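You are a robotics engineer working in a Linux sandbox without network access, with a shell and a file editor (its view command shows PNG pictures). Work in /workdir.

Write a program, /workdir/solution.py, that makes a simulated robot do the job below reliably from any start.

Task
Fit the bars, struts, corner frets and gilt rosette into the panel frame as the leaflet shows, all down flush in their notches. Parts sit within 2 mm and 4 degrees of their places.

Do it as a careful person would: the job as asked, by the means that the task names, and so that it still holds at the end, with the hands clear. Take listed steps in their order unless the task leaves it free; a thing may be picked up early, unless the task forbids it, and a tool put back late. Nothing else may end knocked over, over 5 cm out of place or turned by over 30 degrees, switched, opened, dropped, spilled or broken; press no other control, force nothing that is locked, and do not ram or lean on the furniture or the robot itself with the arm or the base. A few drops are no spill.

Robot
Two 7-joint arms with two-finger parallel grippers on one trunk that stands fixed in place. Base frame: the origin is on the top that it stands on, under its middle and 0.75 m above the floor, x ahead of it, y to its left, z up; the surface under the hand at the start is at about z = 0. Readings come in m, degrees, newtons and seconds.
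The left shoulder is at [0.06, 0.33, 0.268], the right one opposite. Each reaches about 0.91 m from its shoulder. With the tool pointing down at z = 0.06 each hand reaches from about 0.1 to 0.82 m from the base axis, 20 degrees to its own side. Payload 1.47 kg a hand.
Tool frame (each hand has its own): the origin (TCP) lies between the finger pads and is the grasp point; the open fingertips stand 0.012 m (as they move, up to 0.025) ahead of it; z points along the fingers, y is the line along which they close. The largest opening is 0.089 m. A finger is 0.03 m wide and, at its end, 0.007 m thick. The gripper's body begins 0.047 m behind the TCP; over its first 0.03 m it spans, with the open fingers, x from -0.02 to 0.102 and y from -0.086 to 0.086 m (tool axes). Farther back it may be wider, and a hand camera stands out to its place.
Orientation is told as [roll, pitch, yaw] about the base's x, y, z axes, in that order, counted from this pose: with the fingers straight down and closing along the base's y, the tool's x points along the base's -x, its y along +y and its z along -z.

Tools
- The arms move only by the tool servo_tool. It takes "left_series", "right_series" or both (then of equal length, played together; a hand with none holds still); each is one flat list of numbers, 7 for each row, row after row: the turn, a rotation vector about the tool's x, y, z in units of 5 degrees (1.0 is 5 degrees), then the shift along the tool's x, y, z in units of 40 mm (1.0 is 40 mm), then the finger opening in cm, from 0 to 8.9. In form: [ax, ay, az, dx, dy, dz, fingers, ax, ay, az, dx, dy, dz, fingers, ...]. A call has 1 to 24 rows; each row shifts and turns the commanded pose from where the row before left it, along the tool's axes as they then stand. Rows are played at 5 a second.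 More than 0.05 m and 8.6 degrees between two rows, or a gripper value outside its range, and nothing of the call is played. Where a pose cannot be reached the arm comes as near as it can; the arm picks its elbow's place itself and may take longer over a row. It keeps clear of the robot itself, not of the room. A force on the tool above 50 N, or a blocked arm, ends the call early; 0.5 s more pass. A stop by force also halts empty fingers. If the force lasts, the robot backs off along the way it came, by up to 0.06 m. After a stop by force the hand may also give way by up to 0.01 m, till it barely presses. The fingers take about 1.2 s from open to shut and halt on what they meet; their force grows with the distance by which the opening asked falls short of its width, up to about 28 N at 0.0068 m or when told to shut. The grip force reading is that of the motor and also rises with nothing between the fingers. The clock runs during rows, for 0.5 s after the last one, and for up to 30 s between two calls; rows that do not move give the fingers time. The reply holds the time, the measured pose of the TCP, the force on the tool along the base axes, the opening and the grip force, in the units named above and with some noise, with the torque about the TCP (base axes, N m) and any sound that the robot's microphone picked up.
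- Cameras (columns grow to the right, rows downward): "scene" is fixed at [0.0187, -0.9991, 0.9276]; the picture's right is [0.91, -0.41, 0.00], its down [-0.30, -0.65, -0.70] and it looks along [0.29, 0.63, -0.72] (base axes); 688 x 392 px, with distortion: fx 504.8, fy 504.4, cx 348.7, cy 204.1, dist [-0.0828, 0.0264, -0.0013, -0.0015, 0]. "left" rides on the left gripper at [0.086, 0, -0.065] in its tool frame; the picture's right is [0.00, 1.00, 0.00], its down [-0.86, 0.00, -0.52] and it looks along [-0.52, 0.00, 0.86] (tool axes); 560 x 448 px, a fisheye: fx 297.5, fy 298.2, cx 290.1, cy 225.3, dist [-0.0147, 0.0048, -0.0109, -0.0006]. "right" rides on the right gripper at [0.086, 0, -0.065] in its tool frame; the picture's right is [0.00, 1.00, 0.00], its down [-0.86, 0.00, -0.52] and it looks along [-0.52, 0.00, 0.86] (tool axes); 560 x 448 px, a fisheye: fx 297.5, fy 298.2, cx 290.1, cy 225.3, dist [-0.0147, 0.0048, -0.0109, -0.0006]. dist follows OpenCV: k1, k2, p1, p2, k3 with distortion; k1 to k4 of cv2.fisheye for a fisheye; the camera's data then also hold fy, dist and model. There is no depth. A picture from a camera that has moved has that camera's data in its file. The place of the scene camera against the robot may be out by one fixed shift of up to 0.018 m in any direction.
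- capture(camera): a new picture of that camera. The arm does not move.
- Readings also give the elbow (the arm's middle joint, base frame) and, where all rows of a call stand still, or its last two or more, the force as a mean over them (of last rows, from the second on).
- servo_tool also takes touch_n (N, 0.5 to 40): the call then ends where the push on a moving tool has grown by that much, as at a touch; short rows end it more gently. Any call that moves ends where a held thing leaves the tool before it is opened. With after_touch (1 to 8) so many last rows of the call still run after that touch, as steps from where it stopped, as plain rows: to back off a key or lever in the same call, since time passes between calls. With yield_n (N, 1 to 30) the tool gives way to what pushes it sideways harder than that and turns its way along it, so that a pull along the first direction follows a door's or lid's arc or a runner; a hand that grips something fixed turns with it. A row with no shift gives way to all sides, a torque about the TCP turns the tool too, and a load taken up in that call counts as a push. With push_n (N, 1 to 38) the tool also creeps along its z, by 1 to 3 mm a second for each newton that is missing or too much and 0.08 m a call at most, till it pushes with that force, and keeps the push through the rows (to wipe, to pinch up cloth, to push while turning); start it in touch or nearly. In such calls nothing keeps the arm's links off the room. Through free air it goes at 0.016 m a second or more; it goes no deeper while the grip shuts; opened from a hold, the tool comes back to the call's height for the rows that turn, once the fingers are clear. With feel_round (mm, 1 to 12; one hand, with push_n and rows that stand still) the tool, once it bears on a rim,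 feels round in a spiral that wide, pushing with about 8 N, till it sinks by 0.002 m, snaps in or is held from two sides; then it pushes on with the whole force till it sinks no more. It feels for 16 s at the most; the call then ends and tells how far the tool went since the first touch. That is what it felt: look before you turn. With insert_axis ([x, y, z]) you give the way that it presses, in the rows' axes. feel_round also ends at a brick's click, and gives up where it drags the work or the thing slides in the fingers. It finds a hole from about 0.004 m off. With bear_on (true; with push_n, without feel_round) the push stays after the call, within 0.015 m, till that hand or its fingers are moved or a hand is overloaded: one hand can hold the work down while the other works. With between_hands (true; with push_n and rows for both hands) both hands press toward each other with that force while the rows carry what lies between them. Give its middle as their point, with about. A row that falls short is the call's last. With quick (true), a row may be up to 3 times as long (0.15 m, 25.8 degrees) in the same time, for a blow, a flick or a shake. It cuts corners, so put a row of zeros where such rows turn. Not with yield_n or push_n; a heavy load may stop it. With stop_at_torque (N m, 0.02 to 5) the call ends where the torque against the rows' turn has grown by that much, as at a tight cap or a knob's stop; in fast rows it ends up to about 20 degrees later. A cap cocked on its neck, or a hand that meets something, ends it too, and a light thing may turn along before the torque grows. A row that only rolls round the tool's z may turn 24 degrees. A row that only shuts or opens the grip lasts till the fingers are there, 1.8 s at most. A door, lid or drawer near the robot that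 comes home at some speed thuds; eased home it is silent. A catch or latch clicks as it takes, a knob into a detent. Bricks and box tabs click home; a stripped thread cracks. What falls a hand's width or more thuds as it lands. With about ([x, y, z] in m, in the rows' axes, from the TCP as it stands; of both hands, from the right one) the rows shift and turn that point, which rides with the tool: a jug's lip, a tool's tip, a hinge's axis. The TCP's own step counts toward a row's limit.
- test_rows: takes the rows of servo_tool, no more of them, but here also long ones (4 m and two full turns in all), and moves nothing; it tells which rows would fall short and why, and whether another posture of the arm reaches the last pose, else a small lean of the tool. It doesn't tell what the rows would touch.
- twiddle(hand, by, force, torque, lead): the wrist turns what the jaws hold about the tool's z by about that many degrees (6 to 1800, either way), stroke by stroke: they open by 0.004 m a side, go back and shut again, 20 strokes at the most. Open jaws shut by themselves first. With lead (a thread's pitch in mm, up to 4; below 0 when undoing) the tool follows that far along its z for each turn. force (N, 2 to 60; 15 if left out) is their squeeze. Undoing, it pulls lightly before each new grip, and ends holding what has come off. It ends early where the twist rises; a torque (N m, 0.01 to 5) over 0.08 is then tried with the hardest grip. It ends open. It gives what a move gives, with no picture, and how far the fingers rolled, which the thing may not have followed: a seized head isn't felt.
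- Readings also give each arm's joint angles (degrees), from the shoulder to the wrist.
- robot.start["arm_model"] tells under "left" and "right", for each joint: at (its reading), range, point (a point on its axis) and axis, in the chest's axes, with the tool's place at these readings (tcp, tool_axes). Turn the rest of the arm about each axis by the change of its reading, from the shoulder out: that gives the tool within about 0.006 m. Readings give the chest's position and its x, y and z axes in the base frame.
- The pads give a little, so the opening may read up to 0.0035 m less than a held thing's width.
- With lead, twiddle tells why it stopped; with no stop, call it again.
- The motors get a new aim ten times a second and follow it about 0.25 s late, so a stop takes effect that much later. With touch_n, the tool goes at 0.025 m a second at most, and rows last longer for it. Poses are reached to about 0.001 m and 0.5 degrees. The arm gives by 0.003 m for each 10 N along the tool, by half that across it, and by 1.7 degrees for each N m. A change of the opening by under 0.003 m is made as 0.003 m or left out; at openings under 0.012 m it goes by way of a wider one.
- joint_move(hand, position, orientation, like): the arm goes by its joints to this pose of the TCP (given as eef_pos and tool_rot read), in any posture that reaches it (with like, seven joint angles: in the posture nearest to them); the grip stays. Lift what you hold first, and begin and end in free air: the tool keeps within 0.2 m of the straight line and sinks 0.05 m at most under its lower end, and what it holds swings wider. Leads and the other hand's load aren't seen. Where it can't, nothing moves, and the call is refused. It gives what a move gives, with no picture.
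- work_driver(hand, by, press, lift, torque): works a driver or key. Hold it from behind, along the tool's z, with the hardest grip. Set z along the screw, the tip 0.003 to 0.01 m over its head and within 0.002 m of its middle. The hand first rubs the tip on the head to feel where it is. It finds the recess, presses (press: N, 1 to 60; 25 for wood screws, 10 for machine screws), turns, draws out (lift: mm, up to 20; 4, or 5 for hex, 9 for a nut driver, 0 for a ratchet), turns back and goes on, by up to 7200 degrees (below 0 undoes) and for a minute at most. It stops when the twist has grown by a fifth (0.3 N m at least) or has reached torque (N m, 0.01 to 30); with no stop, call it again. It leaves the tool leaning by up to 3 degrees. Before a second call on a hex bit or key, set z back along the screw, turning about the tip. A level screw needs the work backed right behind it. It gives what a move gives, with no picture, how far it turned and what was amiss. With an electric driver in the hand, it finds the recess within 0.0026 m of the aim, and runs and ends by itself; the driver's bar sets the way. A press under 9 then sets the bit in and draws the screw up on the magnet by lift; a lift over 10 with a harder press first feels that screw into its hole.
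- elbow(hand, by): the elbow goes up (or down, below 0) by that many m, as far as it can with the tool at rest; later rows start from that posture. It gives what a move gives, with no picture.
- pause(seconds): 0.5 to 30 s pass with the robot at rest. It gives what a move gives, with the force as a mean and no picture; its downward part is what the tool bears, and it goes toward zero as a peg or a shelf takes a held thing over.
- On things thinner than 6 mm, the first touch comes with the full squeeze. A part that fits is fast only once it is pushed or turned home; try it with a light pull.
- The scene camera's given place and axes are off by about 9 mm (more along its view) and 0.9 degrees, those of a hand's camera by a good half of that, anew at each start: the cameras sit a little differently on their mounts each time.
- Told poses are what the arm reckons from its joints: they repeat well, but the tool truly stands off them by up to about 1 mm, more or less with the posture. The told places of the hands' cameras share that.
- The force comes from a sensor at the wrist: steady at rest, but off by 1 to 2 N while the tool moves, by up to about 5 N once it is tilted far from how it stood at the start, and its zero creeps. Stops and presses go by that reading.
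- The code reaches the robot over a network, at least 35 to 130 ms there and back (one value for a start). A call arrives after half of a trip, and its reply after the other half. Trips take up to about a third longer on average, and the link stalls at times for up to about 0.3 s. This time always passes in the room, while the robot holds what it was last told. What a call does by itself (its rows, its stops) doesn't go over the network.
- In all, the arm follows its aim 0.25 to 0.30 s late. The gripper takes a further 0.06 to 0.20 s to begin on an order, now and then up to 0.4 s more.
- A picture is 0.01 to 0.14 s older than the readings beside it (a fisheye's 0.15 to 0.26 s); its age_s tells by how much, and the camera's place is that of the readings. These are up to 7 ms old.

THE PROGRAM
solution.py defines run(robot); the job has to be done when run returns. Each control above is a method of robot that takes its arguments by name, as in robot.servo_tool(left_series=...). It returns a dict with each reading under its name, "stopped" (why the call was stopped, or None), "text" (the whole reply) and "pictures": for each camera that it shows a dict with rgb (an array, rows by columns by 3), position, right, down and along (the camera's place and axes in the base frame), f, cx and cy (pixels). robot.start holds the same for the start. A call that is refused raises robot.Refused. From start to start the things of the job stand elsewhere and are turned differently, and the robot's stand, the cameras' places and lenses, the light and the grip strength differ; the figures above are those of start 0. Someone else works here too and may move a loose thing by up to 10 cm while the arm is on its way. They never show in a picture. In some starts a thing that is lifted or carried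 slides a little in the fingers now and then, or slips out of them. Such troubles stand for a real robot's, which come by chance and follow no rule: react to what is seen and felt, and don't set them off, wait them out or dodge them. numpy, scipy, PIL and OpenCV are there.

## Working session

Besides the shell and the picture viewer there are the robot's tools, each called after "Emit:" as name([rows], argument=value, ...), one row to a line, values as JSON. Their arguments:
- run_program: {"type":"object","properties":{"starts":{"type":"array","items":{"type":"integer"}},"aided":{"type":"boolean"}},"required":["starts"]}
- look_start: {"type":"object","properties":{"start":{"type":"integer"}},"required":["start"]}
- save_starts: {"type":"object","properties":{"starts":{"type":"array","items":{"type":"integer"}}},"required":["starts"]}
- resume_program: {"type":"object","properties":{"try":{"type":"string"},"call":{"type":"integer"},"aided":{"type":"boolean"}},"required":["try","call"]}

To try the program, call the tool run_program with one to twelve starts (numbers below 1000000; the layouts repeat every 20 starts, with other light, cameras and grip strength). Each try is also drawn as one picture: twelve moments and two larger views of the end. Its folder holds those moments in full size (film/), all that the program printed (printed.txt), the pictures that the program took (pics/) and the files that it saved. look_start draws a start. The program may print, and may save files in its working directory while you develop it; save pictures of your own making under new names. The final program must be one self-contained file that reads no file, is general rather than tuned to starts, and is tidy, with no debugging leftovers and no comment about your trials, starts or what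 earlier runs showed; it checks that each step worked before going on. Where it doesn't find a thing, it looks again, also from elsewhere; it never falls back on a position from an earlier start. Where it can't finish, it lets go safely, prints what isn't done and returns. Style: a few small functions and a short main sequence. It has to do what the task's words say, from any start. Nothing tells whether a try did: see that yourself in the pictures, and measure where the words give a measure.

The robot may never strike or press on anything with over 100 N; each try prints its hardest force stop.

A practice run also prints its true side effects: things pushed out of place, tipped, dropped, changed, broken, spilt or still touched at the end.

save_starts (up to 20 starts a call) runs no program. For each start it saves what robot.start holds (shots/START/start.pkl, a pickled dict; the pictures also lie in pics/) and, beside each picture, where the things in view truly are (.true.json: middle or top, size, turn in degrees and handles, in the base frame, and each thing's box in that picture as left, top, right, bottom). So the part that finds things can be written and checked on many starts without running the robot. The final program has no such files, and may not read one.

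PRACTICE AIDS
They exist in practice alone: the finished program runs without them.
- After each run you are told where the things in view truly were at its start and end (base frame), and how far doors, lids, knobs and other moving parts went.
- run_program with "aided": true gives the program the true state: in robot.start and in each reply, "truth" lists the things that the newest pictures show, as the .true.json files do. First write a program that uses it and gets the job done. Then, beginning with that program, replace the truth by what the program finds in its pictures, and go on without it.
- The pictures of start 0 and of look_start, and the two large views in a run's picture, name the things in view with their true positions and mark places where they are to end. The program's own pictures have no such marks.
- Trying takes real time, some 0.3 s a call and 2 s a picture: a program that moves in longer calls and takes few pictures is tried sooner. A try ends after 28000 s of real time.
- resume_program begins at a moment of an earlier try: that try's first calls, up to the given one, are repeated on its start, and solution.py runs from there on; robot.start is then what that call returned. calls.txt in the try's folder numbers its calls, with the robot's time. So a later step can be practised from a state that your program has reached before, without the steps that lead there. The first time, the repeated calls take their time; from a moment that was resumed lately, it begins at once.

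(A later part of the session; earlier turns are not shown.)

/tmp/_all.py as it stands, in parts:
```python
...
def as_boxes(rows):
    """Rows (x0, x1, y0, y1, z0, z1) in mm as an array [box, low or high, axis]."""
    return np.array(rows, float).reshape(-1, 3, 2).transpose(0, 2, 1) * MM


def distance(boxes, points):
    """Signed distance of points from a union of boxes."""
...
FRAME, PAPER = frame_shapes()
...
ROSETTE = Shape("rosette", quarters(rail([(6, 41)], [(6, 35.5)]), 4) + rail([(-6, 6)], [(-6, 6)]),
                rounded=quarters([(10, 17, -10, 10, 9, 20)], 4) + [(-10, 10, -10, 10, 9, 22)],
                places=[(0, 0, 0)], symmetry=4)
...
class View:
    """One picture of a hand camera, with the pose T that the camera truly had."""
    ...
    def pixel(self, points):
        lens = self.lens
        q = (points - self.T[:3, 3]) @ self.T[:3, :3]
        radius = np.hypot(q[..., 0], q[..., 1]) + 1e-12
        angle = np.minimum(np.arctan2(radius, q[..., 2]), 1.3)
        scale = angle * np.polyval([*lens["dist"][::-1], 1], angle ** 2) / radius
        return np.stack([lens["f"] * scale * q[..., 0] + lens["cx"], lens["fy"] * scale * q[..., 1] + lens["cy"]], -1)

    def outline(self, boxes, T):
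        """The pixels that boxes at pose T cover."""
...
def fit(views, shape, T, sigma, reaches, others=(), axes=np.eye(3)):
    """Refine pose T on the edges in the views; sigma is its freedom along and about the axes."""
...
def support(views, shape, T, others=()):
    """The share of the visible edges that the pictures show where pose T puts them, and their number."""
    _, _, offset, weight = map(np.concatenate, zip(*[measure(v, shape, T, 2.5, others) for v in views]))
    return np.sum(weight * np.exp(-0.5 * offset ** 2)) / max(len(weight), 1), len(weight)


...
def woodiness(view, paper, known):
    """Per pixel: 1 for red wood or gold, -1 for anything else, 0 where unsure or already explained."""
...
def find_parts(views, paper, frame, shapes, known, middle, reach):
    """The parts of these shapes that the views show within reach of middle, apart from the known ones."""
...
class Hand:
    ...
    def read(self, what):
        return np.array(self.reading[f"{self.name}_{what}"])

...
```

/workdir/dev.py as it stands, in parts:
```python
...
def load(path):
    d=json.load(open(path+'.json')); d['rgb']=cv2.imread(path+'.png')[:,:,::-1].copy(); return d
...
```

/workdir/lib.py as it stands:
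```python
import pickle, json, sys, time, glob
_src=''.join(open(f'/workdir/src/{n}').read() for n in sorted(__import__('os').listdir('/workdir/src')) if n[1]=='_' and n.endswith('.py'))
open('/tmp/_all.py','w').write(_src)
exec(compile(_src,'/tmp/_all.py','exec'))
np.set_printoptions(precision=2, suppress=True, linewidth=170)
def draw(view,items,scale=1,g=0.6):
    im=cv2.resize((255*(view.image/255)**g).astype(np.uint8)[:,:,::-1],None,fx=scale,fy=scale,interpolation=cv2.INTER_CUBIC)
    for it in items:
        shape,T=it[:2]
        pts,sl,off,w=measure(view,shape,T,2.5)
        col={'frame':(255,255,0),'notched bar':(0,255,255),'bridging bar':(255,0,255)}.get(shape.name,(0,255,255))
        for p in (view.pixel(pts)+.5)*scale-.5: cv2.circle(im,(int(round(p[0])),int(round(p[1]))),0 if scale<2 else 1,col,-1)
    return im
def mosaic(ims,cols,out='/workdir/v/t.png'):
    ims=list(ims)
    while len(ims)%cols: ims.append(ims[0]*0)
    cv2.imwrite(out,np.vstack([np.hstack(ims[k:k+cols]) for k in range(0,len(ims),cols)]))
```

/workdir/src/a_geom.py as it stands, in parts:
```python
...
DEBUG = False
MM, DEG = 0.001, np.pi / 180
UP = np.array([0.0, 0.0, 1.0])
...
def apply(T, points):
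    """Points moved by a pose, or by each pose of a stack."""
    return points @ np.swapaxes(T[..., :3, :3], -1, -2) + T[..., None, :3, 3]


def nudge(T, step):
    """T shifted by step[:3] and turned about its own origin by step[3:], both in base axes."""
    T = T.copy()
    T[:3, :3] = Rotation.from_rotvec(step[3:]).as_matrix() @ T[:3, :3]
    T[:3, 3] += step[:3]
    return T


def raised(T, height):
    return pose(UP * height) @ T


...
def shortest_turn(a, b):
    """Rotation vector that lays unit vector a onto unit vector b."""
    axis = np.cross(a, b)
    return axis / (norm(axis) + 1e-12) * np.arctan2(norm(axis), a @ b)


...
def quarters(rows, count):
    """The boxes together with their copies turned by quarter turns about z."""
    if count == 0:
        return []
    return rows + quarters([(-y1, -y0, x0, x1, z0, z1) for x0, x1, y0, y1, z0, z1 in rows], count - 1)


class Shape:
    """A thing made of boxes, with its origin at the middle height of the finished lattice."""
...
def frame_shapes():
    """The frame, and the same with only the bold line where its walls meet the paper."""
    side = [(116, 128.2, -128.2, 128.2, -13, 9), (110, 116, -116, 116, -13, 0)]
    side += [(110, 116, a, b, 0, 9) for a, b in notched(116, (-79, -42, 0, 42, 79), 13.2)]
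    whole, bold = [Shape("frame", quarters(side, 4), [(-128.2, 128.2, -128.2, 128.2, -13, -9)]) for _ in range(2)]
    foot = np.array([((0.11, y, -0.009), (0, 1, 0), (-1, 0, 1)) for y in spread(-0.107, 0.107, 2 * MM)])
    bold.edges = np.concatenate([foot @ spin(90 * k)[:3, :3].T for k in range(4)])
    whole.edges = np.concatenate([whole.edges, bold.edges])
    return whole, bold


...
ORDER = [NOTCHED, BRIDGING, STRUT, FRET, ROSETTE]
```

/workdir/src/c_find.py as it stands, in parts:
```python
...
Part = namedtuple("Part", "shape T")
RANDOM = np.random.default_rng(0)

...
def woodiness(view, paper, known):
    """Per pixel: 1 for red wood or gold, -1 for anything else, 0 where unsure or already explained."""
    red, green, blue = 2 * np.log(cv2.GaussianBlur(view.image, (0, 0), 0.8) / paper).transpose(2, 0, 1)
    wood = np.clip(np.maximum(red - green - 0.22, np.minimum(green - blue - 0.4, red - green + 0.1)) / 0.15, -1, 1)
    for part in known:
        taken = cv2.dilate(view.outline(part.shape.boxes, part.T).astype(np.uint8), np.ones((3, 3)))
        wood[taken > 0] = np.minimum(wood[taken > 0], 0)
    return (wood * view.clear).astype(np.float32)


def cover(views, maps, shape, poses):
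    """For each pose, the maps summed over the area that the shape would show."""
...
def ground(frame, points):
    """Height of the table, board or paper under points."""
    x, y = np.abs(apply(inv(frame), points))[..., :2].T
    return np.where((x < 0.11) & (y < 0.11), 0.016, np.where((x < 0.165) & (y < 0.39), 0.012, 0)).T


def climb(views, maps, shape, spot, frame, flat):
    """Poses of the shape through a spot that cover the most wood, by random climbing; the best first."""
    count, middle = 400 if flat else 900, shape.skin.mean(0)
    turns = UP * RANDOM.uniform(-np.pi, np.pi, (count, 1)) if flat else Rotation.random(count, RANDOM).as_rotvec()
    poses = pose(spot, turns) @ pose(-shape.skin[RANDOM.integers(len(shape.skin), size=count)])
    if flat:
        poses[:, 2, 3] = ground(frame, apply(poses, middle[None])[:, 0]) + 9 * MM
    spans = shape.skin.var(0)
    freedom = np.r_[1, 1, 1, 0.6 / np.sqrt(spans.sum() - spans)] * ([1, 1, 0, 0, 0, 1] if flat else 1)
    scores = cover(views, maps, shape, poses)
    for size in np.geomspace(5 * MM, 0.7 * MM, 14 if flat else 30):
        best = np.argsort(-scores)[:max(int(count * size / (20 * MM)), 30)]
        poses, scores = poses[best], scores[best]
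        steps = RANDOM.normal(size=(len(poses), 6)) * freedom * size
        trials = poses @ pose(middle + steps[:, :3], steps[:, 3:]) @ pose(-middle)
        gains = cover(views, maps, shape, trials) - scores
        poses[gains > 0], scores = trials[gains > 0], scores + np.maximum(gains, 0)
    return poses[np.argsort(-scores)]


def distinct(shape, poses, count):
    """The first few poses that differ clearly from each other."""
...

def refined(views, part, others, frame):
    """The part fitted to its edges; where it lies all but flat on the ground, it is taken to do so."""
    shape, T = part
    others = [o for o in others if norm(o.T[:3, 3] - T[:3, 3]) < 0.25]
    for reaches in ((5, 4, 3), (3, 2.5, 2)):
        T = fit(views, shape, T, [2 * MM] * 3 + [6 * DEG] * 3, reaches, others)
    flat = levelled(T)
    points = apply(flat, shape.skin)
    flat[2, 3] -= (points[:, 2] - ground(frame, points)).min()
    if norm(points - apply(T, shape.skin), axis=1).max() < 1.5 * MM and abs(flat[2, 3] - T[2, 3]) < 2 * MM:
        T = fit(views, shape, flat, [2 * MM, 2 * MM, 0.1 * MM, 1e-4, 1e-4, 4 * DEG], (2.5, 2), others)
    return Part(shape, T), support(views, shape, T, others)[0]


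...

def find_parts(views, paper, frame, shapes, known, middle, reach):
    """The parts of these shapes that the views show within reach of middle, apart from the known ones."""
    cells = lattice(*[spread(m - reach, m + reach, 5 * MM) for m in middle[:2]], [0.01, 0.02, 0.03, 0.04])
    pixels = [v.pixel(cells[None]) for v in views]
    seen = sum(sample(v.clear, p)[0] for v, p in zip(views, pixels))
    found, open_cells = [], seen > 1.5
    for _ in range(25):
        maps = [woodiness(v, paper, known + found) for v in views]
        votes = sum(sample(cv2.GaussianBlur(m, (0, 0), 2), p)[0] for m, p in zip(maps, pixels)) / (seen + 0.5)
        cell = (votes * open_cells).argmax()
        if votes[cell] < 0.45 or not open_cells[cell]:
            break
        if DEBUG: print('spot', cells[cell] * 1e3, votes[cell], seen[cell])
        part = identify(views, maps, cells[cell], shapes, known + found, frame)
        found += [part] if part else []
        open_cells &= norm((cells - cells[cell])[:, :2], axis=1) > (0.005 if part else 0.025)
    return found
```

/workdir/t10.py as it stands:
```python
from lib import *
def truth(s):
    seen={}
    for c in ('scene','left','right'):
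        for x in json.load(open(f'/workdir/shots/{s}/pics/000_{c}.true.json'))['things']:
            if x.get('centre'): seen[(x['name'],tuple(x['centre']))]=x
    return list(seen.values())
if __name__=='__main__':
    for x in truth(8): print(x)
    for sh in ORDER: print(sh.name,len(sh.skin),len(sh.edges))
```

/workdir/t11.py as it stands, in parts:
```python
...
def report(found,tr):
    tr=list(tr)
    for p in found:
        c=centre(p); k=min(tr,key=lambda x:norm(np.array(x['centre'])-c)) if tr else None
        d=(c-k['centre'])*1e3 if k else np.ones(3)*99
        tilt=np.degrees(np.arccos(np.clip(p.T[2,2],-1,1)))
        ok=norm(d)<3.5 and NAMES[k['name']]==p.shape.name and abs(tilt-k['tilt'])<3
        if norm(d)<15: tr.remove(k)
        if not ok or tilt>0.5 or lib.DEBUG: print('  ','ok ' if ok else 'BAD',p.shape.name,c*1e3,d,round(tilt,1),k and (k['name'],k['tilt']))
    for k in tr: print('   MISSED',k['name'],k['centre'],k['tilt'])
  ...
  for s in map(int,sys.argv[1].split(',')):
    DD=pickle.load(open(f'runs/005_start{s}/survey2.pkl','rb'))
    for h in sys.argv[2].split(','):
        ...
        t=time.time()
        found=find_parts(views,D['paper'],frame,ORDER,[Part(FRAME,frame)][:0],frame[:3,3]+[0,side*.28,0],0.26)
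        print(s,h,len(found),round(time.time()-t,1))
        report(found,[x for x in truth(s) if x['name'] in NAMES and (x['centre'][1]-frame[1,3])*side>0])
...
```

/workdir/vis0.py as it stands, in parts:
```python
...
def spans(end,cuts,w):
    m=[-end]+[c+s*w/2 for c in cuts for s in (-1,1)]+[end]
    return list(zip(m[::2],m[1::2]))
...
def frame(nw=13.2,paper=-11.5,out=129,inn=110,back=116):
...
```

```bash
cd /workdir; python3 - <<'E'
s=open('/workdir/src/c_find.py').read()
a=s.index('def refined'); b=s.index('def find_parts')
s=s[:a]+'''def refined(views, part, others, flat):
    """The part fitted to its edges; a flat one only slides and turns about the vertical."""
    others, T = [o for o in others if norm(o.T[:3, 3] - part.T[:3, 3]) < 0.25], part.T
    sigma = np.r_[[2 * MM] * 3, [6 * DEG] * 3] * ([1, 1, 0.1, 1e-3, 1e-3, 1] if flat else 1)
    for reaches in ((5, 4, 3), (3, 2)):
        T = fit(views, part.shape, T, sigma, reaches, others)
    return Part(part.shape, T), *support(views, part.shape, T, others)


def laid_flat(part, frame):
    """The part with its nearest axis turned exactly upright, resting on the ground."""
    axis = part.T[:3, np.abs(part.T[2, :3]).argmax()]
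    T = nudge(part.T, np.r_[0, 0, 0, shortest_turn(axis * np.sign(axis[2]), UP)])
    points = apply(T, part.shape.skin)
    return Part(part.shape, raised(T, ground(frame, points.mean(0)) - points[:, 2].min()))


def identify(views, maps, spot, shapes, known, frame):
    """The part that best explains the wood at a spot, or None. Flat and upright is the likeliest."""
    best, shown = (0, None, 0), [v.clear for v in views]
    for flat in (True, False):
        guesses = [Part(shape, T) for shape in shapes
                   for T in distinct(shape, climb(views, maps, shape, spot, frame, flat), 2)]
        areas = np.array([cover(views, maps, shape, T[None])[0] for shape, T in guesses])
        guesses = [guess for guess, area in zip(guesses, areas) if area > 0.8 * areas.max()]
        if flat:
            guesses += [Part(other, T) for shape, T in guesses if shape in BARS for other in BARS if other is not shape]
        else:
            guesses = [Part(shape, T @ over) for shape, T in guesses for over in shape.overturns]
        for guess in guesses:
            part, edges, count = refined(views, guess, known, flat)
            wood, whole = [cover(views, m, part.shape, part.T[None])[0] for m in (maps, shown)]
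            merit = ((edges - 0.3) * count + wood / 60e-6) * (1 if flat else 0.85) * (1 if part.T[2, 2] > 0.7 else 0.93)
            if DEBUG: print('   ', flat, part.shape.name, part.T[:3, 3] * 1e3, part.T[2, :3], round(wood * 1e6), round(wood / (whole + 1e-9), 2), round(edges, 2), count, round(merit))
            if wood > 0.5 * whole and edges > 0.4 and merit > best[0]:
                best = merit, part, edges
        if best[2] > 0.58:
            break
    return best[1]


'''+s[b:]
s=s.replace('''    for size in np.geomspace(5 * MM, 0.7 * MM, 14 if flat else 30):
        best = np.argsort(-scores)[:max(int(count * size / (20 * MM)), 30)]
        poses, scores = poses[best], scores[best]
        steps = RANDOM.normal(size=(len(poses), 6)) * freedom * size
''','''    for size in np.geomspace(5 * MM, 0.8 * MM, 24 if flat else 60):
        best = np.argsort(-scores)[:max(int(count * (size / (10 * MM)) ** 2), 16)]
        poses, scores = poses[best], scores[best]
        steps = RANDOM.normal(size=(len(poses), 6)) * RANDOM.exponential(size, (len(poses), 6)) * freedom
''')
s=s.replace("    found, open_cells = [], seen > 1.5\n","    found, open_cells = [], (seen > 1.5) & (apply(inv(frame), cells)[:, 0] < 0.21)\n")
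s=s.replace('''    x, y = np.abs(apply(inv(frame), points))[..., :2].T
    return np.where((x < 0.11) & (y < 0.11), 0.016, np.where((x < 0.165) & (y < 0.39), 0.012, 0)).T
''','''    offset = np.abs((points - frame[:3, 3]) @ frame[:3, :2])
    return 0.012 * (offset < (0.165, 0.39)).all(-1) + 0.004 * (offset < 0.11).all(-1)
''')
open('/workdir/src/c_find.py','w').write(s)
s=open('/workdir/src/a_geom.py').read()
s+='BARS = ORDER[:2]\n'
open('/workdir/src/a_geom.py','w').write(s)
E
(python3 t11.py 0,2,3,7,8 left,right 1345 > /tmp/a.txt &  python3 t11.py 12,14,18,19 left,right 1345 > /tmp/b.txt; wait; cat /tmp/a.txt /tmp/b.txt)
```

```text
0 left 4 7.2
0 right 9 4.2
   ok  corner fret [ 522.83 -346.04    8.06] [-0.17  1.96 -0.94] 40.9 ('corner fret', 40)
2 left 4 4.2
2 right 9 3.2
3 left 4 9.9
3 right 9 10.9
   BAD corner fret [ 514.27 -481.47    9.  ] [ 2.27  3.53 -7.  ] 0.0 ('corner fret', 21)
   ok  corner fret [ 385.51 -536.98   15.04] [ 1.51  2.02 -1.96] 24.5 ('corner fret', 24)
7 left 4 7.6
7 right 9 4.7
   ok  corner fret [ 313.99 -469.85   20.37] [-0.01  0.15  0.37] 22.8 ('corner fret', 24)
8 left 4 6.9
8 right 9 4.2
   ok  rosette [ 246.26 -489.28   23.45] [ 0.26 -0.28  0.45] 12.2 ('gilt rosette', 13)
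12 left 4 8.7
12 right 9 4.2
   BAD corner fret [145.7  -93.44   9.01] [-7.3   0.56 -3.99] 0.0 ('corner fret', 25)
14 left 4 6.8
   BAD notched bar [387.36 209.79  20.64] [-0.64  0.79 -0.36] 0.7 ('bridging bar', 0)
14 right 9 4.3
   ok  corner fret [ 361.04 -424.14   17.74] [ 0.04 -1.14 -0.26] 27.7 ('corner fret', 29)
18 left 4 9.0
18 right 9 3.2
19 left 4 7.7
19 right 8 7.7
   MISSED corner fret [0.472, -0.435, 0.008] 64
```

```bash
cd /workdir; python3 t11.py 14 left 1345 d | cut -c1-120 | head -60; cp v/t.png v/t1.png; python3 t11.py 19 right 1345 d | cut -c1-120 | grep -A25 'spot \[ 4[5-9].*-4[2-5]' | head -50
```

```text
spot [309.64 307.48  30.  ] 0.9886785 3.0
    True notched bar [406.09 309.99  20.71] [-0.  0.  1.] 11141 0.91 0.71 1360 743
    True notched bar [418.63 310.11  20.73] [ 0. -0.  1.] 9478 0.77 0.64 1373 622
    True bridging bar [406.2  310.    20.68] [ 0. -0.  1.] 12153 0.93 0.77 1298 809
    True bridging bar [418.86 310.11  20.68] [-0.  0.  1.] 10335 0.78 0.69 1304 678
    True bridging bar [406.21 310.    20.68] [-0.  0.  1.] 12154 0.93 0.77 1298 808
    True bridging bar [418.91 310.11  20.69] [ 0. -0.  1.] 10335 0.78 0.69 1304 677
    True notched bar [406.09 309.99  20.71] [ 0. -0.  1.] 11141 0.91 0.71 1360 743
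    True notched bar [414.12 310.06  20.72] [-0.  0.  1.] 10281 0.84 0.65 1368 646
spot [499.64 262.48  20.  ] 0.8880921 4.0
    True notched bar [396.58 259.98  20.68] [ 0. -0.  1.] 9891 0.74 0.69 1370 697
    True notched bar [409.13 260.32  20.77] [-0. -0.  1.] 7888 0.59 0.5 1365 406
    True bridging bar [396.55 259.98  20.68] [0. 0. 1.] 10329 0.73 0.66 1311 638
    True bridging bar [396.53 259.98  20.68] [0. 0. 1.] 10330 0.73 0.66 1311 638
    True bridging bar [396.55 259.98  20.68] [0. 0. 1.] 10328 0.73 0.66 1311 638
    True bridging bar [408.75 260.32  20.72] [-0. -0.  1.] 9056 0.64 0.54 1302 466
    True notched bar [396.58 259.98  20.68] [ 0. -0.  1.] 9891 0.74 0.69 1370 697
    True notched bar [396.57 259.98  20.68] [ 0. -0.  1.] 9890 0.74 0.69 1370 697
spot [454.64 162.48  30.  ] 0.8863558 4.0
    True bridging bar [398.51 160.02  20.88] [0. 0. 1.] 13742 0.87 0.75 1323 821
    True bridging bar [392.78 159.97  20.9 ] [0. 0. 1.] 12671 0.8 0.66 1323 681
    True notched bar [398.23 159.99  20.87] [0. 0. 1.] 13835 0.92 0.79 1374 900
    True notched bar [393.71 159.94  20.89] [0. 0. 1.] 12341 0.82 0.65 1372 687
spot [449.64 207.48  20.  ] 0.88476074 4.0
    True notched bar [387.34 209.89  20.87] [-0. -0.  1.] 9757 0.68 0.65 1368 646
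    True notched bar [395.86 209.84  20.89] [0. 0. 1.] 8881 0.62 0.54 1369 474
    True bridging bar [387.57 209.89  20.84] [-0. -0.  1.] 11097 0.73 0.74 1314 761
    True bridging bar [396.88 209.83  20.84] [-0. -0.  1.] 10074 0.66 0.59 1314 547
    True bridging bar [387.57 209.89  20.84] [-0. -0.  1.] 11099 0.73 0.74 1314 761
    True bridging bar [396.13 209.84  20.84] [0. 0. 1.] 10116 0.67 0.6 1314 557
    True notched bar [387.34 209.89  20.87] [-0. -0.  1.] 9755 0.68 0.65 1368 646
    True notched bar [395.55 209.84  20.88] [-0. -0.  1.] 8863 0.62 0.54 1369 476
spot [484.64 497.48  20.  ] 0.752416 2.0
    True rosette [487.12 531.6    8.98] [0. 0. 1.] 2973 0.68 0.21 250 28
    True rosette [488.17 529.59   8.99] [-0.  0.  1.] 2986 0.67 0.21 251 27
    False rosette [490.09 524.62  24.15] [-0.08  0.6  -0.8 ] 0 0.0 0.26 232 -8
    False rosette [485.9  518.35  26.37] [ 0.52 -0.05 -0.85] 3577 0.79 0.21 243 30
spot [479.64 472.48  40.  ] 0.69135314 2.0
    True rosette [487.64 528.86   8.98] [-0. -0.  1.] 2985 0.66 0.23 254 31
    True rosette [495.91 536.16   8.96] [0. 0. 1.] 2919 0.73 0.22 231 31
    False rosette [489.42 529.1   23.02] [ 0.05  0.25 -0.97] 3511 0.82 0.22 224 32
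    False rosette [490.1  508.33  35.47] [-0.87 -0.17 -0.47] 3392 0.76 0.28 243 41
14 left 4 5.3
   ok  bridging bar [406.2  310.    20.68] [-1.8   1.   -0.32] 0.0 ('bridging bar', 0)
   ok  notched bar [396.57 259.98  20.68] [-1.43  0.98 -0.32] 0.0 ('notched bar', 0)
   ok  notched bar [398.23 159.99  20.87] [ 0.23  0.99 -0.13] 0.0 ('notched bar', 0)
   ok  bridging bar [387.57 209.89  20.84] [-0.43  0.89 -0.16] 0.0 ('bridging bar', 0)
spot [ 491.08 -438.88   10.  ] 0.8887628 4.0
    True strut [ 478.63 -436.11    9.  ] [-0.  0.  1.] 155 0.03 0.25 448 -21
    True corner fret [ 472.08 -447.05    9.02] [0. 0. 1.] 132 0.03 0.24 455 -25
    True corner fret [ 466.97 -448.25    9.  ] [0. 0. 1.] 79 0.02 0.27 455 -11
    False strut [ 488.89 -427.55   21.46] [-0.81 -0.48  0.33] 0 0.0 0.47 446 59
    False strut [ 485.56 -427.06   24.51] [-0.8   0.33  0.5 ] 1081 0.56 0.38 410 41
    False strut [ 488.69 -426.88   22.13] [-0.81  0.49 -0.32] 0 0.0 0.47 451 59
    False strut [ 486.15 -426.79   23.79] [-0.8  -0.35 -0.5 ] 0 0.0 0.38 411 24
    False corner fret [ 488.88 -417.83   21.66] [-0.47  0.83 -0.32] 934 0.23 0.37 379 34
    False corner fret [ 488.91 -417.87   21.9 ] [ 0.82 -0.48  0.32] 806 0.2 0.38 382 34
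    False corner fret [ 463.92 -422.78   23.02] [-0.2   0.92  0.33] 1227 0.28 0.36 453 38
    False corner fret [ 466.18 -422.17   26.16] [ 0.92 -0.15 -0.35] 948 0.21 0.32 460 21
spot [ 471.08 -278.88   20.  ] 0.8886702 4.0
    True strut [ 462.73 -282.97   21.08] [-0. -0.  1.] 3810 0.9 0.63 437 209
    True strut [ 467.94 -280.79   21.07] [ 0. -0.  1.] 3277 0.78 0.55 428 163
spot [ 466.08 -353.88   30.  ] 0.8857882 4.0
    True strut [ 493.01 -355.49   21.02] [0. 0. 1.] 3980 0.97 0.7 447 245
    True strut [ 492.98 -355.49   21.04] [0. 0. 1.] 3980 0.97 0.7 447 245
spot [ 226.08 -358.88   20.  ] 0.8684429 3.0
    True corner fret [ 213.29 -361.52    9.04] [ 0. -0.  1.] 2375 0.74 0.65 315 151
    True corner fret [ 221.53 -360.83   21.  ] [ 0. -0.  1.] 2415 0.8 0.8 314 197
spot [ 526.08 -153.88   10.  ] 0.8566111 3.0
    True strut [ 522.5  -137.38   20.95] [ 0. -0.  1.] 2459 0.71 0.48 343 102
    False strut [ 524.36 -128.48   14.76] [ 0.03 -0.96 -0.27] 1728 0.47 0.39 332 46
    False strut [ 527.31 -128.99   15.5 ] [-0.05 -0.29  0.96] 2296 0.83 0.48 344 86
    False strut [ 524.1  -129.34   15.05] [0.02 0.97 0.23] 1892 0.51 0.38 357 47
```

View /workdir/v/t.png

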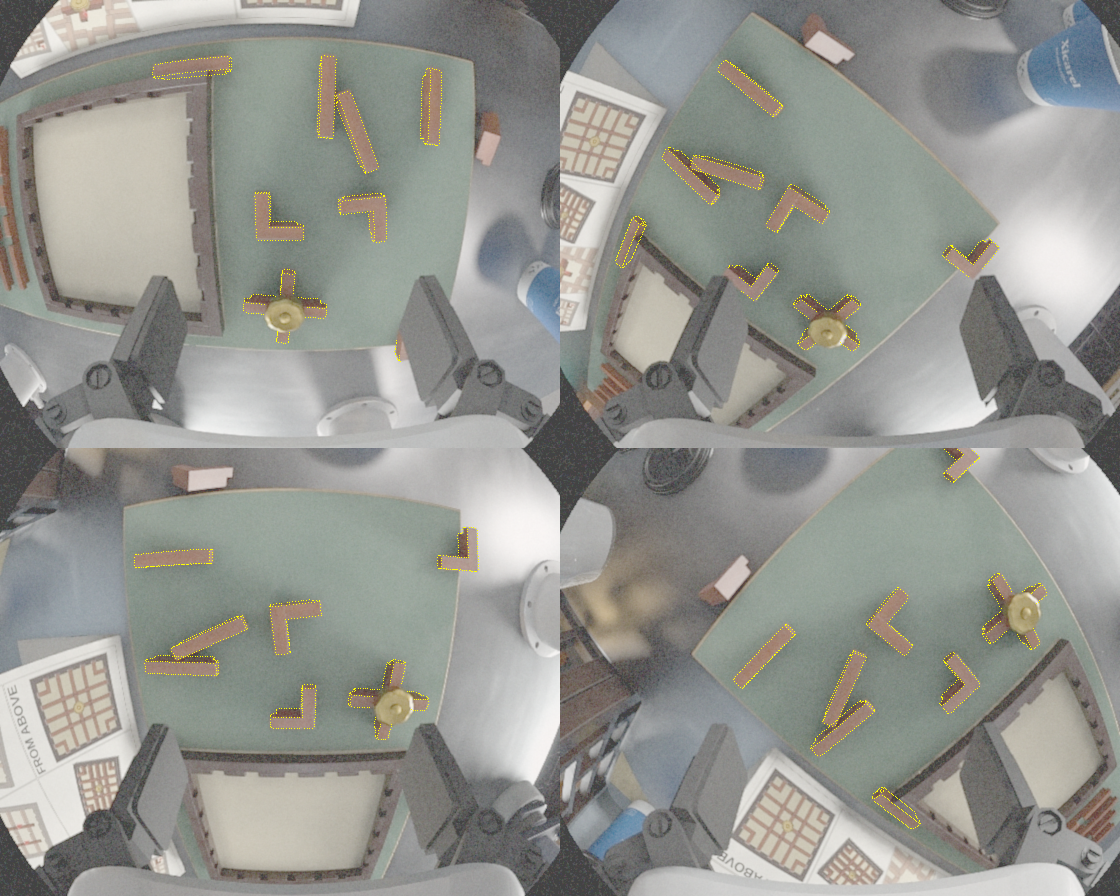

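```bash
cd /workdir; cat > t12.py <<'E'
from lib import *
W=400
H={k:np.zeros((W,W)) for k in ('wood','frame','other')}
allp={}
for s in (0,2,3,7,8,12,14,18,19):
  DD=pickle.load(open(f'runs/005_start{s}/survey2.pkl','rb'))
  for h in ('left','right'):
    D=DD[h]; side=1 if h=='left' else -1; frame=D['frame']
    views=[View(*c,D['mount']) for c in D['views']]
    found=find_parts(views,D['paper'],frame,ORDER,[],frame[:3,3]+[0,side*.28,0],0.26)
    allp[s,h]=[(p.shape.name,p.T) for p in found]
    for v in views:
        L=2*np.log(cv2.GaussianBlur(v.image,(0,0),0.8)/D['paper'])
        m=np.zeros(L.shape[:2],bool); mw=m.copy()
        for p in found:
            o=v.outline(p.shape.boxes,p.T); m|=o
            if p.shape is not ROSETTE: mw|=o
        f=v.outline(FRAME.boxes[:-1],frame)
        area=v.outline(as_boxes([(x,x+100,0 if side>0 else -520,520 if side>0 else 0,-25,-24) for x in (-230,-130,-30,70)]),frame)
        er=lambda a:cv2.erode(a.astype(np.uint8),np.ones((5,5)))>0
        for k,mask in (('wood',er(mw)),('frame',er(f&~m)),('other',er(area&~m&~f))):
            x=L[mask&(v.clear>0)]
            H[k]+=np.histogram2d(x[:,0]-x[:,1],x[:,1],W,[[-.5,1.1],[-3.5,1.2]])[0]
pickle.dump(allp,open('/tmp/allp.pkl','wb'))
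im=np.dstack([np.clip(np.log1p(H[k])*45,0,255) for k in ('other','frame','wood')]).astype(np.uint8)[::-1]
im=cv2.resize(im,None,fx=2,fy=2)
for r in np.arange(-.4,1.1,.1): y=int((1.1-r)/1.6*800); cv2.line(im,(0,y),(800,y),(70,70,70)); cv2.putText(im,f'{r:.1f}',(0,y),0,.4,(255,255,255))
for g in np.arange(-3,1.1,.5): x=int((g+3.5)/4.7*800); cv2.line(im,(x,0),(x,800),(70,70,70)); cv2.putText(im,f'{g:.1f}',(x,795),0,.4,(255,255,255))
cv2.imwrite('v/t.png',im)
E
python3 t12.py
```

```text
(no output)
```

View /workdir/v/t.png

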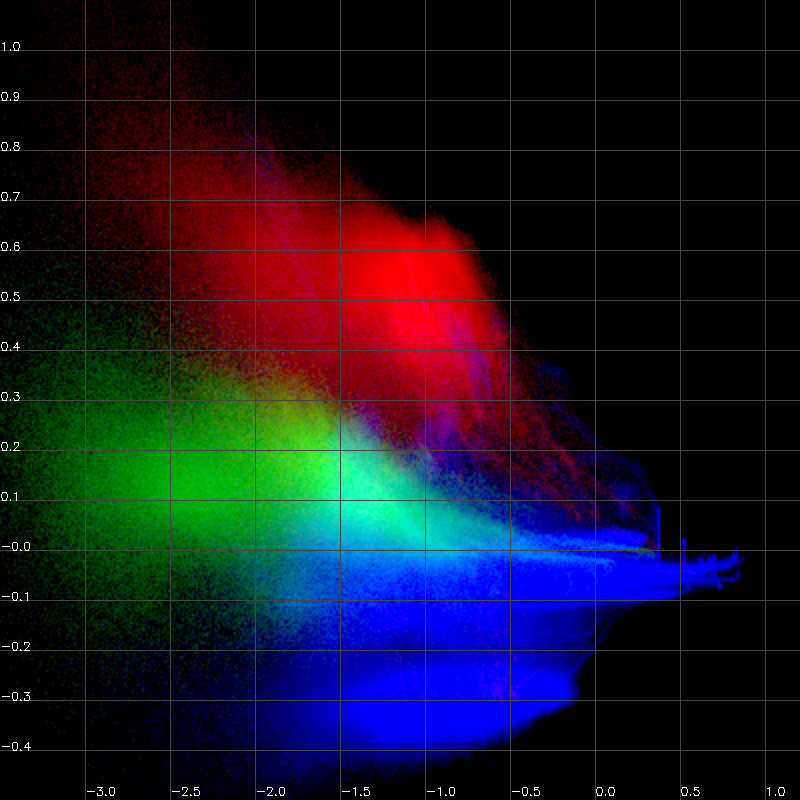

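```bash
cd /workdir; python3 - <<'E'
s=open('/workdir/src/c_find.py').read()
s=s.replace('''    wood = np.clip(np.maximum(red - green - 0.22, np.minimum(green - blue - 0.4, red - green + 0.1)) / 0.15, -1, 1)
''','''    redder = (red - green) / np.interp(green, [-2.5, -1, 0], [0.4, 0.2, 0.08]) - 1
    golden = np.min([green - blue - 0.4, red - green + 0.1, green + 1.3], 0) / 0.3
    wood = np.clip(2 * np.maximum(redder, golden), -1, 1)
''')
s=s.replace("        if best[2] > 0.58:\n","        if best[2] > 0.6 and best[1].T[2, 3] > 0.018:\n")
open('/workdir/src/c_find.py','w').write(s)
s=open('t11.py').read()
s=s.replace("if not ok or tilt>0.5 or lib.DEBUG","if not ok or lib.DEBUG").replace("norm(d)<3.5","norm(d)<4.5").replace("        print(s,h,len(found),round(time.time()-t,1))","        print(s,h[0],len(found),round(time.time()-t,1),end=' | ')")
open('t11.py','w').write(s)
E
(python3 t11.py 0,2,3,7,8,12,14,18,19 left,right 1345 > /tmp/a.txt &  python3 t11.py 0,2,3,7,8,12,14,18,19 left,right 0245 > /tmp/b.txt; wait; cat /tmp/a.txt; echo; echo; cat /tmp/b.txt)
```

```text
0 l 5 13.4 |    BAD notched bar [589.48 -22.21 125.51] [99. 99. 99.] 79.3 None
0 r 9 6.0 | 2 l 4 5.8 | 2 r 9 4.6 | 3 l 4 19.0 | 3 r 10 14.3 |    BAD rosette [ 539.56 -263.26   76.15] [99. 99. 99.] 74.0 None
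7 l 4 10.4 | 7 r 10 7.7 |    BAD corner fret [591.96 -66.25  42.83] [99. 99. 99.] 133.0 None
8 l 4 7.3 | 8 r 9 4.1 | 12 l 5 9.9 |    BAD strut [544.78  58.62  24.03] [99. 99. 99.] 14.4 None
12 r 9 3.8 | 14 l 4 5.9 | 14 r 10 7.0 |    BAD rosette [ 615.93 -106.4    51.28] [99. 99. 99.] 124.9 None
18 l 5 8.8 |    BAD corner fret [553.05  45.63  43.97] [99. 99. 99.] 118.8 None
18 r 9 5.6 | 19 l 5 7.4 |    BAD strut [583.43 -15.19  33.65] [99. 99. 99.] 36.0 None
19 r 11 10.9 |    BAD strut [ 527.23 -133.22   15.74] [ 3.23  3.78 -5.26] 17.0 ('short strut', 0)
   BAD rosette [659.77 -65.36  15.72] [99. 99. 99.] 0.0 None
   BAD rosette [ 612.79 -218.3    49.48] [99. 99. 99.] 78.0 None


0 l 4 8.1 | 0 r 8 13.4 |    MISSED gilt rosette [0.203, -0.437, 0.028] 0
2 l 4 3.5 | 2 r 9 6.7 |    BAD corner fret [ 287.99 -384.78   21.19] [-3.01 -0.78  0.19] 27.3 ('corner fret', 0)
3 l 4 13.9 | 3 r 9 15.6 |    BAD corner fret [ 513.98 -482.69    8.98] [ 1.98  2.31 -7.02] 0.0 ('corner fret', 21)
7 l 4 6.8 | 7 r 9 7.1 | 8 l 4 3.9 | 8 r 9 7.7 | 12 l 4 6.1 | 12 r 9 3.6 | 14 l 5 3.5 |    BAD corner fret [614.32   9.94  63.92] [99. 99. 99.] 159.2 None
14 r 9 12.3 |    BAD corner fret [ 248.42 -349.21   21.12] [-15.58 -12.21  -6.88] 43.9 ('gilt rosette', 0)
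   MISSED gilt rosette [0.264, -0.337, 0.028] 0
18 l 4 5.0 | 18 r 9 4.0 | 19 l 4 5.1 | 19 r 9 8.8 | 
```

```bash
cd /workdir; python3 - <<'E'
s=open('/workdir/src/c_find.py').read()
s=s.replace('''        taken = cv2.dilate(view.outline(part.shape.boxes, part.T).astype(np.uint8), np.ones((3, 3)))
        wood[taken > 0] = np.minimum(wood[taken > 0], 0)
''','''        taken = cv2.dilate(view.outline(part.shape.boxes, part.T).astype(np.uint8), np.ones((3, 3))) > 0
        wood[taken & ((wood < 0) if part.shape is FRAME else (wood > 0))] = 0
''')
a=s.index('def laid_flat'); b=s.index('def identify')
s=s[:a]+'''def at_rest(part, frame):
    """Whether a part can lie so: on the table in front of the leaflet, on the board or on things there."""
    points = apply(part.T, part.shape.skin)
    middle = points.mean(0)
    return points[:, 2].min() < (0.037 if ground(frame, middle) else 0.004) and middle[0] < frame[0, 3] + 0.2


'''+s[b:]
s=s.replace("best, shown = (0, None, 0), [v.clear for v in views]","best, shown = (0, None, 0), [np.abs(m) for m in maps]")
s=s.replace("if wood > 0.5 * whole and edges > 0.4 and merit > best[0]:","if wood > 0.6 * whole and edges > 0.42 and merit > best[0] and at_rest(part, frame):")
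s=s.replace("    return best[1]\n","    if best[1]: STATS.append((best[1].shape.name, round(best[2], 2)))\n    return best[1]\n").replace("RANDOM = ","STATS = []\nRANDOM = ")
open('/workdir/src/c_find.py','w').write(s)
s=open('/workdir/src/a_geom.py').read()
s=s.replace('''    whole, bold = [Shape("frame", quarters(side, 4), [(-128.2, 128.2, -128.2, 128.2, -13, -9)]) for _ in range(2)]
''','''    whole, bold = [Shape("frame", quarters(side, 4)) for _ in range(2)]
    whole.edges = whole.edges[whole.edges[:, 0, 2] > -7 * MM]
''')
open('/workdir/src/a_geom.py','w').write(s)
s=open('t11.py').read()
s=s.replace("[Part(FRAME,frame)][:0]","[Part(FRAME,frame)]")
s+="  print(sorted(lib.STATS,key=lambda x:x[1])[:12])\n"
open('t11.py','w').write(s)
E
(python3 t11.py 0,2,3,7,8,12,14,18,19 left,right 012345 > /tmp/a.txt &  python3 t11.py 0,2,3,7,8,12,14,18,19 left,right 01345 > /tmp/b.txt; wait; cat /tmp/a.txt; echo; echo; cat /tmp/b.txt)
```

```text
0 l 4 10.9 | 0 r 8 16.7 |    MISSED gilt rosette [0.203, -0.437, 0.028] 0
2 l 4 4.9 | 2 r 9 5.8 | 3 l 4 16.5 | 3 r 9 21.8 | 7 l 4 10.6 | 7 r 9 14.0 | 8 l 4 7.1 | 8 r 9 5.9 | 12 l 4 13.5 | 12 r 9 5.9 |    BAD corner fret [146.01 -93.52   9.01] [-6.99  0.48 -3.99] 0.0 ('corner fret', 25)
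14 l 4 6.3 | 14 r 8 22.9 |    MISSED gilt rosette [0.264, -0.337, 0.028] 0
18 l 4 9.8 | 18 r 9 6.2 | 19 l 4 10.7 | 19 r 9 14.1 | [('corner fret', np.float64(0.48)), ('strut', np.float64(0.51)), ('strut', np.float64(0.54)), ('strut', np.float64(0.55)), ('rosette', np.float64(0.57)), ('corner fret', np.float64(0.57)), ('corner fret', np.float64(0.57)), ('strut', np.float64(0.58)), ('strut', np.float64(0.59)), ('bridging bar', np.float64(0.6)), ('notched bar', np.float64(0.6)), ('strut', np.float64(0.6))]


0 l 4 13.2 | 0 r 9 6.8 | 2 l 4 8.9 | 2 r 9 5.0 | 3 l 4 22.0 | 3 r 9 17.3 |    BAD corner fret [ 510.31 -481.79   19.  ] [-1.69  3.21  3.  ] 21.5 ('corner fret', 21)
7 l 4 14.5 | 7 r 9 9.8 | 8 l 4 11.8 | 8 r 9 4.8 | 12 l 4 14.8 | 12 r 9 5.0 | 14 l 4 9.3 | 14 r 9 7.9 | 18 l 4 12.6 |    BAD bridging bar [352.08 359.25  20.92] [-5.92  0.25 -0.08] 0.0 ('bridging bar', 0)
18 r 9 6.9 | 19 l 5 12.4 |    BAD bridging bar [419.58 308.3   20.9 ] [11.58 -0.7  -0.1 ] 0.0 ('bridging bar', 0)
   BAD bridging bar [407.31 308.24  20.91] [99. 99. 99.] 0.0 None
19 r 9 13.4 | [('strut', np.float64(0.53)), ('rosette', np.float64(0.54)), ('strut', np.float64(0.55)), ('corner fret', np.float64(0.55)), ('strut', np.float64(0.56)), ('corner fret', np.float64(0.56)), ('strut', np.float64(0.58)), ('notched bar', np.float64(0.58)), ('corner fret', np.float64(0.59)), ('strut', np.float64(0.59)), ('corner fret', np.float64(0.6)), ('strut', np.float64(0.6))]
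```

```bash
cd /workdir; python3 t11.py 14 right 012345 d | cut -c1-120 | grep -B1 -A6 'spot \[ 2[3-9].*-3[0-7]' | head -40; python3 - <<'E'
from lib import *
D=pickle.load(open(f'runs/005_start14/survey2.pkl','rb'))['right']
ims=[]
views=[View(*c,D['mount']) for c in D['views']]
for v in views:
    c,r=v.pixel(np.array([.264,-.337,.028])).astype(int)
    w=woodiness(v,D['paper'],[])
    a=np.pad(v.lens['rgb'][:,:,::-1],((60,60),(60,60),(0,0)))[r:r+120,c:c+120]
    b=np.pad(cv2.applyColorMap(((w+1)*127).astype(np.uint8),cv2.COLORMAP_JET),((60,60),(60,60),(0,0)))[r:r+120,c:c+120]
    ims.append(cv2.resize(np.vstack([a,b]),None,fx=2,fy=2))
mosaic(ims,6)
E
```

```text
    True strut [ 492.29 -256.34   20.79] [-0. -0.  1.] 5168 0.82 0.73 655 371
spot [ 240.3  -344.05   10.  ] 0.8767181 4.0
    True rosette [ 263.67 -337.82   20.94] [-0.  0.  1.] 5842 0.53 0.73 796 443
    True rosette [ 263.66 -337.82   20.93] [-0. -0.  1.] 5841 0.53 0.73 796 443
    False corner fret [ 256.01 -325.3    22.65] [ 0.53 -0.36 -0.76] 3685 0.78 0.41 484 91
    False corner fret [ 255.87 -326.34   23.7 ] [-0.35  0.54  0.76] 3476 0.75 0.39 477 87
    False rosette [ 260.48 -338.42   23.79] [-0.4  -0.06  0.92] 4066 0.41 0.48 763 171
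    False rosette [ 255.63 -338.88   23.4 ] [-0.24  0.03 -0.97] 3939 0.31 0.41 978 139
spot [ 265.3  -349.05   40.  ] 0.87551934 4.0
    True rosette [ 263.67 -337.82   20.93] [-0. -0.  1.] 5842 0.53 0.73 796 443
    False rosette [ 263.6  -337.84   20.86] [-0. -0.  1.] 5840 0.53 0.73 800 378
    False rosette [ 263.57 -337.84   20.81] [-0. -0.  1.] 5843 0.53 0.73 800 378
spot [ 260.3  -304.05   30.  ] 0.76347196 5.0
    True rosette [ 263.67 -337.82   20.93] [-0. -0.  1.] 5841 0.53 0.73 796 443
    False rosette [ 263.59 -337.84   20.85] [-0. -0.  1.] 5843 0.53 0.73 800 377
    False rosette [ 273.18 -336.33   38.85] [ 0.17 -0.85 -0.49] 3944 0.33 0.4 932 128
spot [ 295.3  -329.05   20.  ] 0.75265527 6.0
    True rosette [ 263.66 -337.82   20.93] [ 0. -0.  1.] 5842 0.53 0.73 796 443
    False rosette [ 263.51 -337.84   20.66] [-0.  0.  1.] 5844 0.53 0.73 800 377
    False rosette [ 263.6  -337.84   20.86] [-0.  0.  1.] 5840 0.53 0.73 800 378
spot [580.3  -49.05  30.  ] 0.6018971 3.0
    True rosette [653.66 -64.84   8.98] [-0. -0.  1.] 1360 0.25 0.54 377 111
    True rosette [654.68 -70.99   8.98] [ 0. -0.  1.] 1449 0.24 0.51 389 108
--
    False corner fret [ 626.92 -111.63   17.5 ] [0.98 0.11 0.14] 2130 0.7 0.59 357 109
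spot [ 265.3  -374.05   20.  ] 0.53946185 4.0
    True rosette [ 263.67 -337.82   20.93] [-0. -0.  1.] 5841 0.53 0.73 796 443
    False rosette [ 263.57 -337.84   20.81] [0. 0. 1.] 5843 0.53 0.73 800 378
spot [ 595.3  -239.05   40.  ] 0.5069922 5.0
    True strut [ 636.49 -219.28    9.03] [ 0. -0.  1.] -86 -0.03 0.38 471 34
    False strut [ 600.41 -232.84   49.35] [ 0.04  0.71 -0.71] -490 -0.15 0.63 518 127
    False strut [ 598.52 -229.61   48.19] [ 0.11 -0.7  -0.7 ] -616 -0.18 0.62 531 127
```

View /workdir/v/t.png

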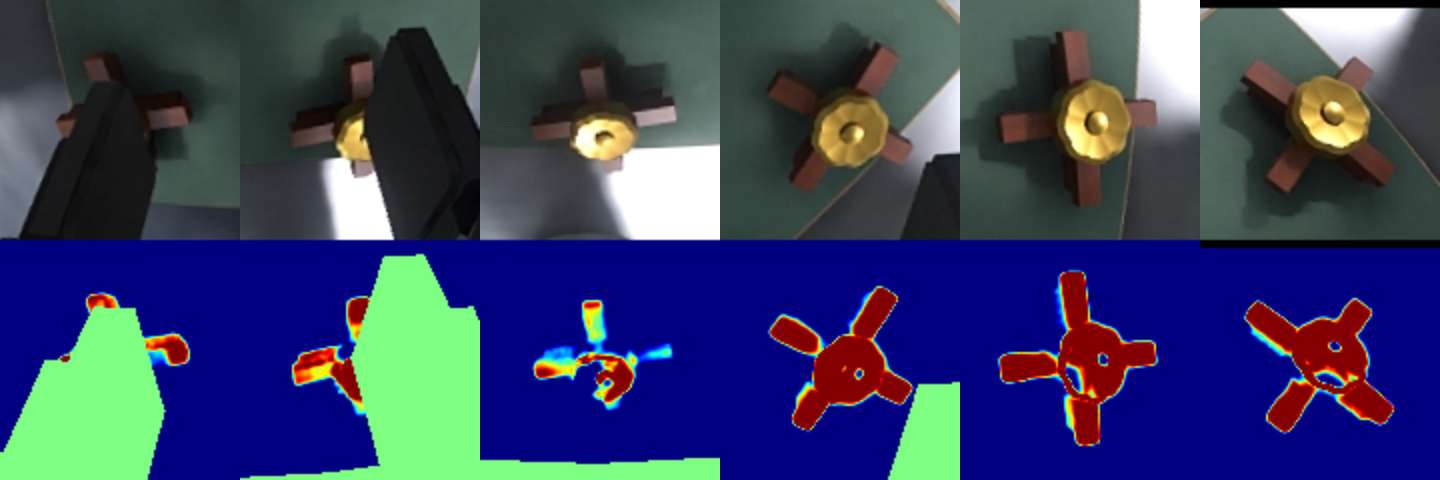

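```bash
cd /workdir; python3 - <<'E'
s=open('/workdir/src/c_find.py').read()
s=s.replace("    wood = np.clip(2 * np.maximum(redder, golden), -1, 1)\n","    wood = np.interp(np.maximum(redder, golden), [-1, 0, 0.4], [-1, 0, 1])\n")
s=s.replace("freedom = np.r_[1, 1, 1, 0.6 / np.sqrt(spans.sum() - spans)] *","freedom = np.r_[(spans / 0.006 ** 2) ** 0.25, 1 / np.sqrt(spans.sum() - spans)] *")
s=s.replace("steps = RANDOM.normal(size=(len(poses), 6)) * RANDOM.exponential(size, (len(poses), 6)) * freedom","steps = RANDOM.uniform(-1, 1, (len(poses), 6)) ** 5 * 4 * size * freedom")
s=s.replace("24 if flat else 60","30 if flat else 70")
s=s.replace("if wood > 0.6 * whole and edges > 0.42 and merit > best[0] and at_rest(part, frame):","if wood > (1.2 - edges) * whole and edges > 0.42 and merit > best[0] and at_rest(part, known, frame):")
s=s.replace('''def at_rest(part, frame):''','''def at_rest(part, others, frame):''')
s=s.replace('''    middle = points.mean(0)
    return points[:, 2].min() <''','''    middle = points.mean(0)
    if any(np.mean(distance(shape.boxes, apply(inv(T), points)) < MM) > 0.5 for shape, T in others):
        return False
    return points[:, 2].min() <''')
s=s.replace("if best[2] > 0.6 and best[1].T[2, 3] > 0.018:","if best[2] > 0.55 and best[1].T[2, 3] > 0.018:")
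s=s.replace("(seen > 1.5) & (apply(inv(frame), cells)[:, 0] < 0.21)","(seen > 1.5) & (cells[:, 0] < frame[0, 3] + 0.195)")
s=s.replace("STATS.append((best[1].shape.name, round(best[2], 2)))","STATS.append((best[1].shape.name, round(float(best[2]), 2)))")
open('/workdir/src/c_find.py','w').write(s)
E
(python3 t11.py 0,2,3,7,8,12,14,18,19 left,right 012345 > /tmp/a.txt &  python3 t11.py 0,2,3,7,8,12,14,18,19 left,right 01345 > /tmp/b.txt; wait; cat /tmp/a.txt; echo; echo; cat /tmp/b.txt)
```

```text
0 l 4 10.3 | 0 r 9 6.7 | 2 l 4 5.0 | 2 r 9 6.8 | 3 l 4 13.4 | 3 r 9 12.4 | 7 l 4 9.4 | 7 r 9 9.1 | 8 l 4 5.4 | 8 r 9 6.4 | 12 l 4 15.0 | 12 r 9 6.7 | 14 l 4 7.3 | 14 r 9 9.9 | 18 l 4 14.2 | 18 r 9 7.6 | 19 l 4 9.9 | 19 r 9 12.6 | [('strut', 0.51), ('strut', 0.54), ('corner fret', 0.55), ('strut', 0.56), ('rosette', 0.57), ('corner fret', 0.57), ('strut', 0.58), ('strut', 0.59), ('bridging bar', 0.6), ('notched bar', 0.6), ('strut', 0.6), ('corner fret', 0.61)]


0 l 4 11.8 | 0 r 9 5.7 | 2 l 4 9.4 | 2 r 9 4.2 | 3 l 4 14.5 | 3 r 9 11.6 |    BAD corner fret [ 385.1  -537.09   15.66] [ 1.1   1.91 -1.34] 30.2 ('corner fret', 24)
7 l 4 13.3 | 7 r 9 7.0 | 8 l 4 9.0 | 8 r 9 5.5 | 12 l 4 17.3 | 12 r 9 5.5 | 14 l 4 9.4 | 14 r 9 9.0 | 18 l 4 15.2 | 18 r 9 6.7 | 19 l 4 11.8 | 19 r 9 9.9 | [('strut', 0.53), ('rosette', 0.54), ('strut', 0.55), ('strut', 0.56), ('corner fret', 0.56), ('corner fret', 0.56), ('corner fret', 0.57), ('strut', 0.58), ('notched bar', 0.58), ('corner fret', 0.59), ('strut', 0.59), ('corner fret', 0.6)]
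```

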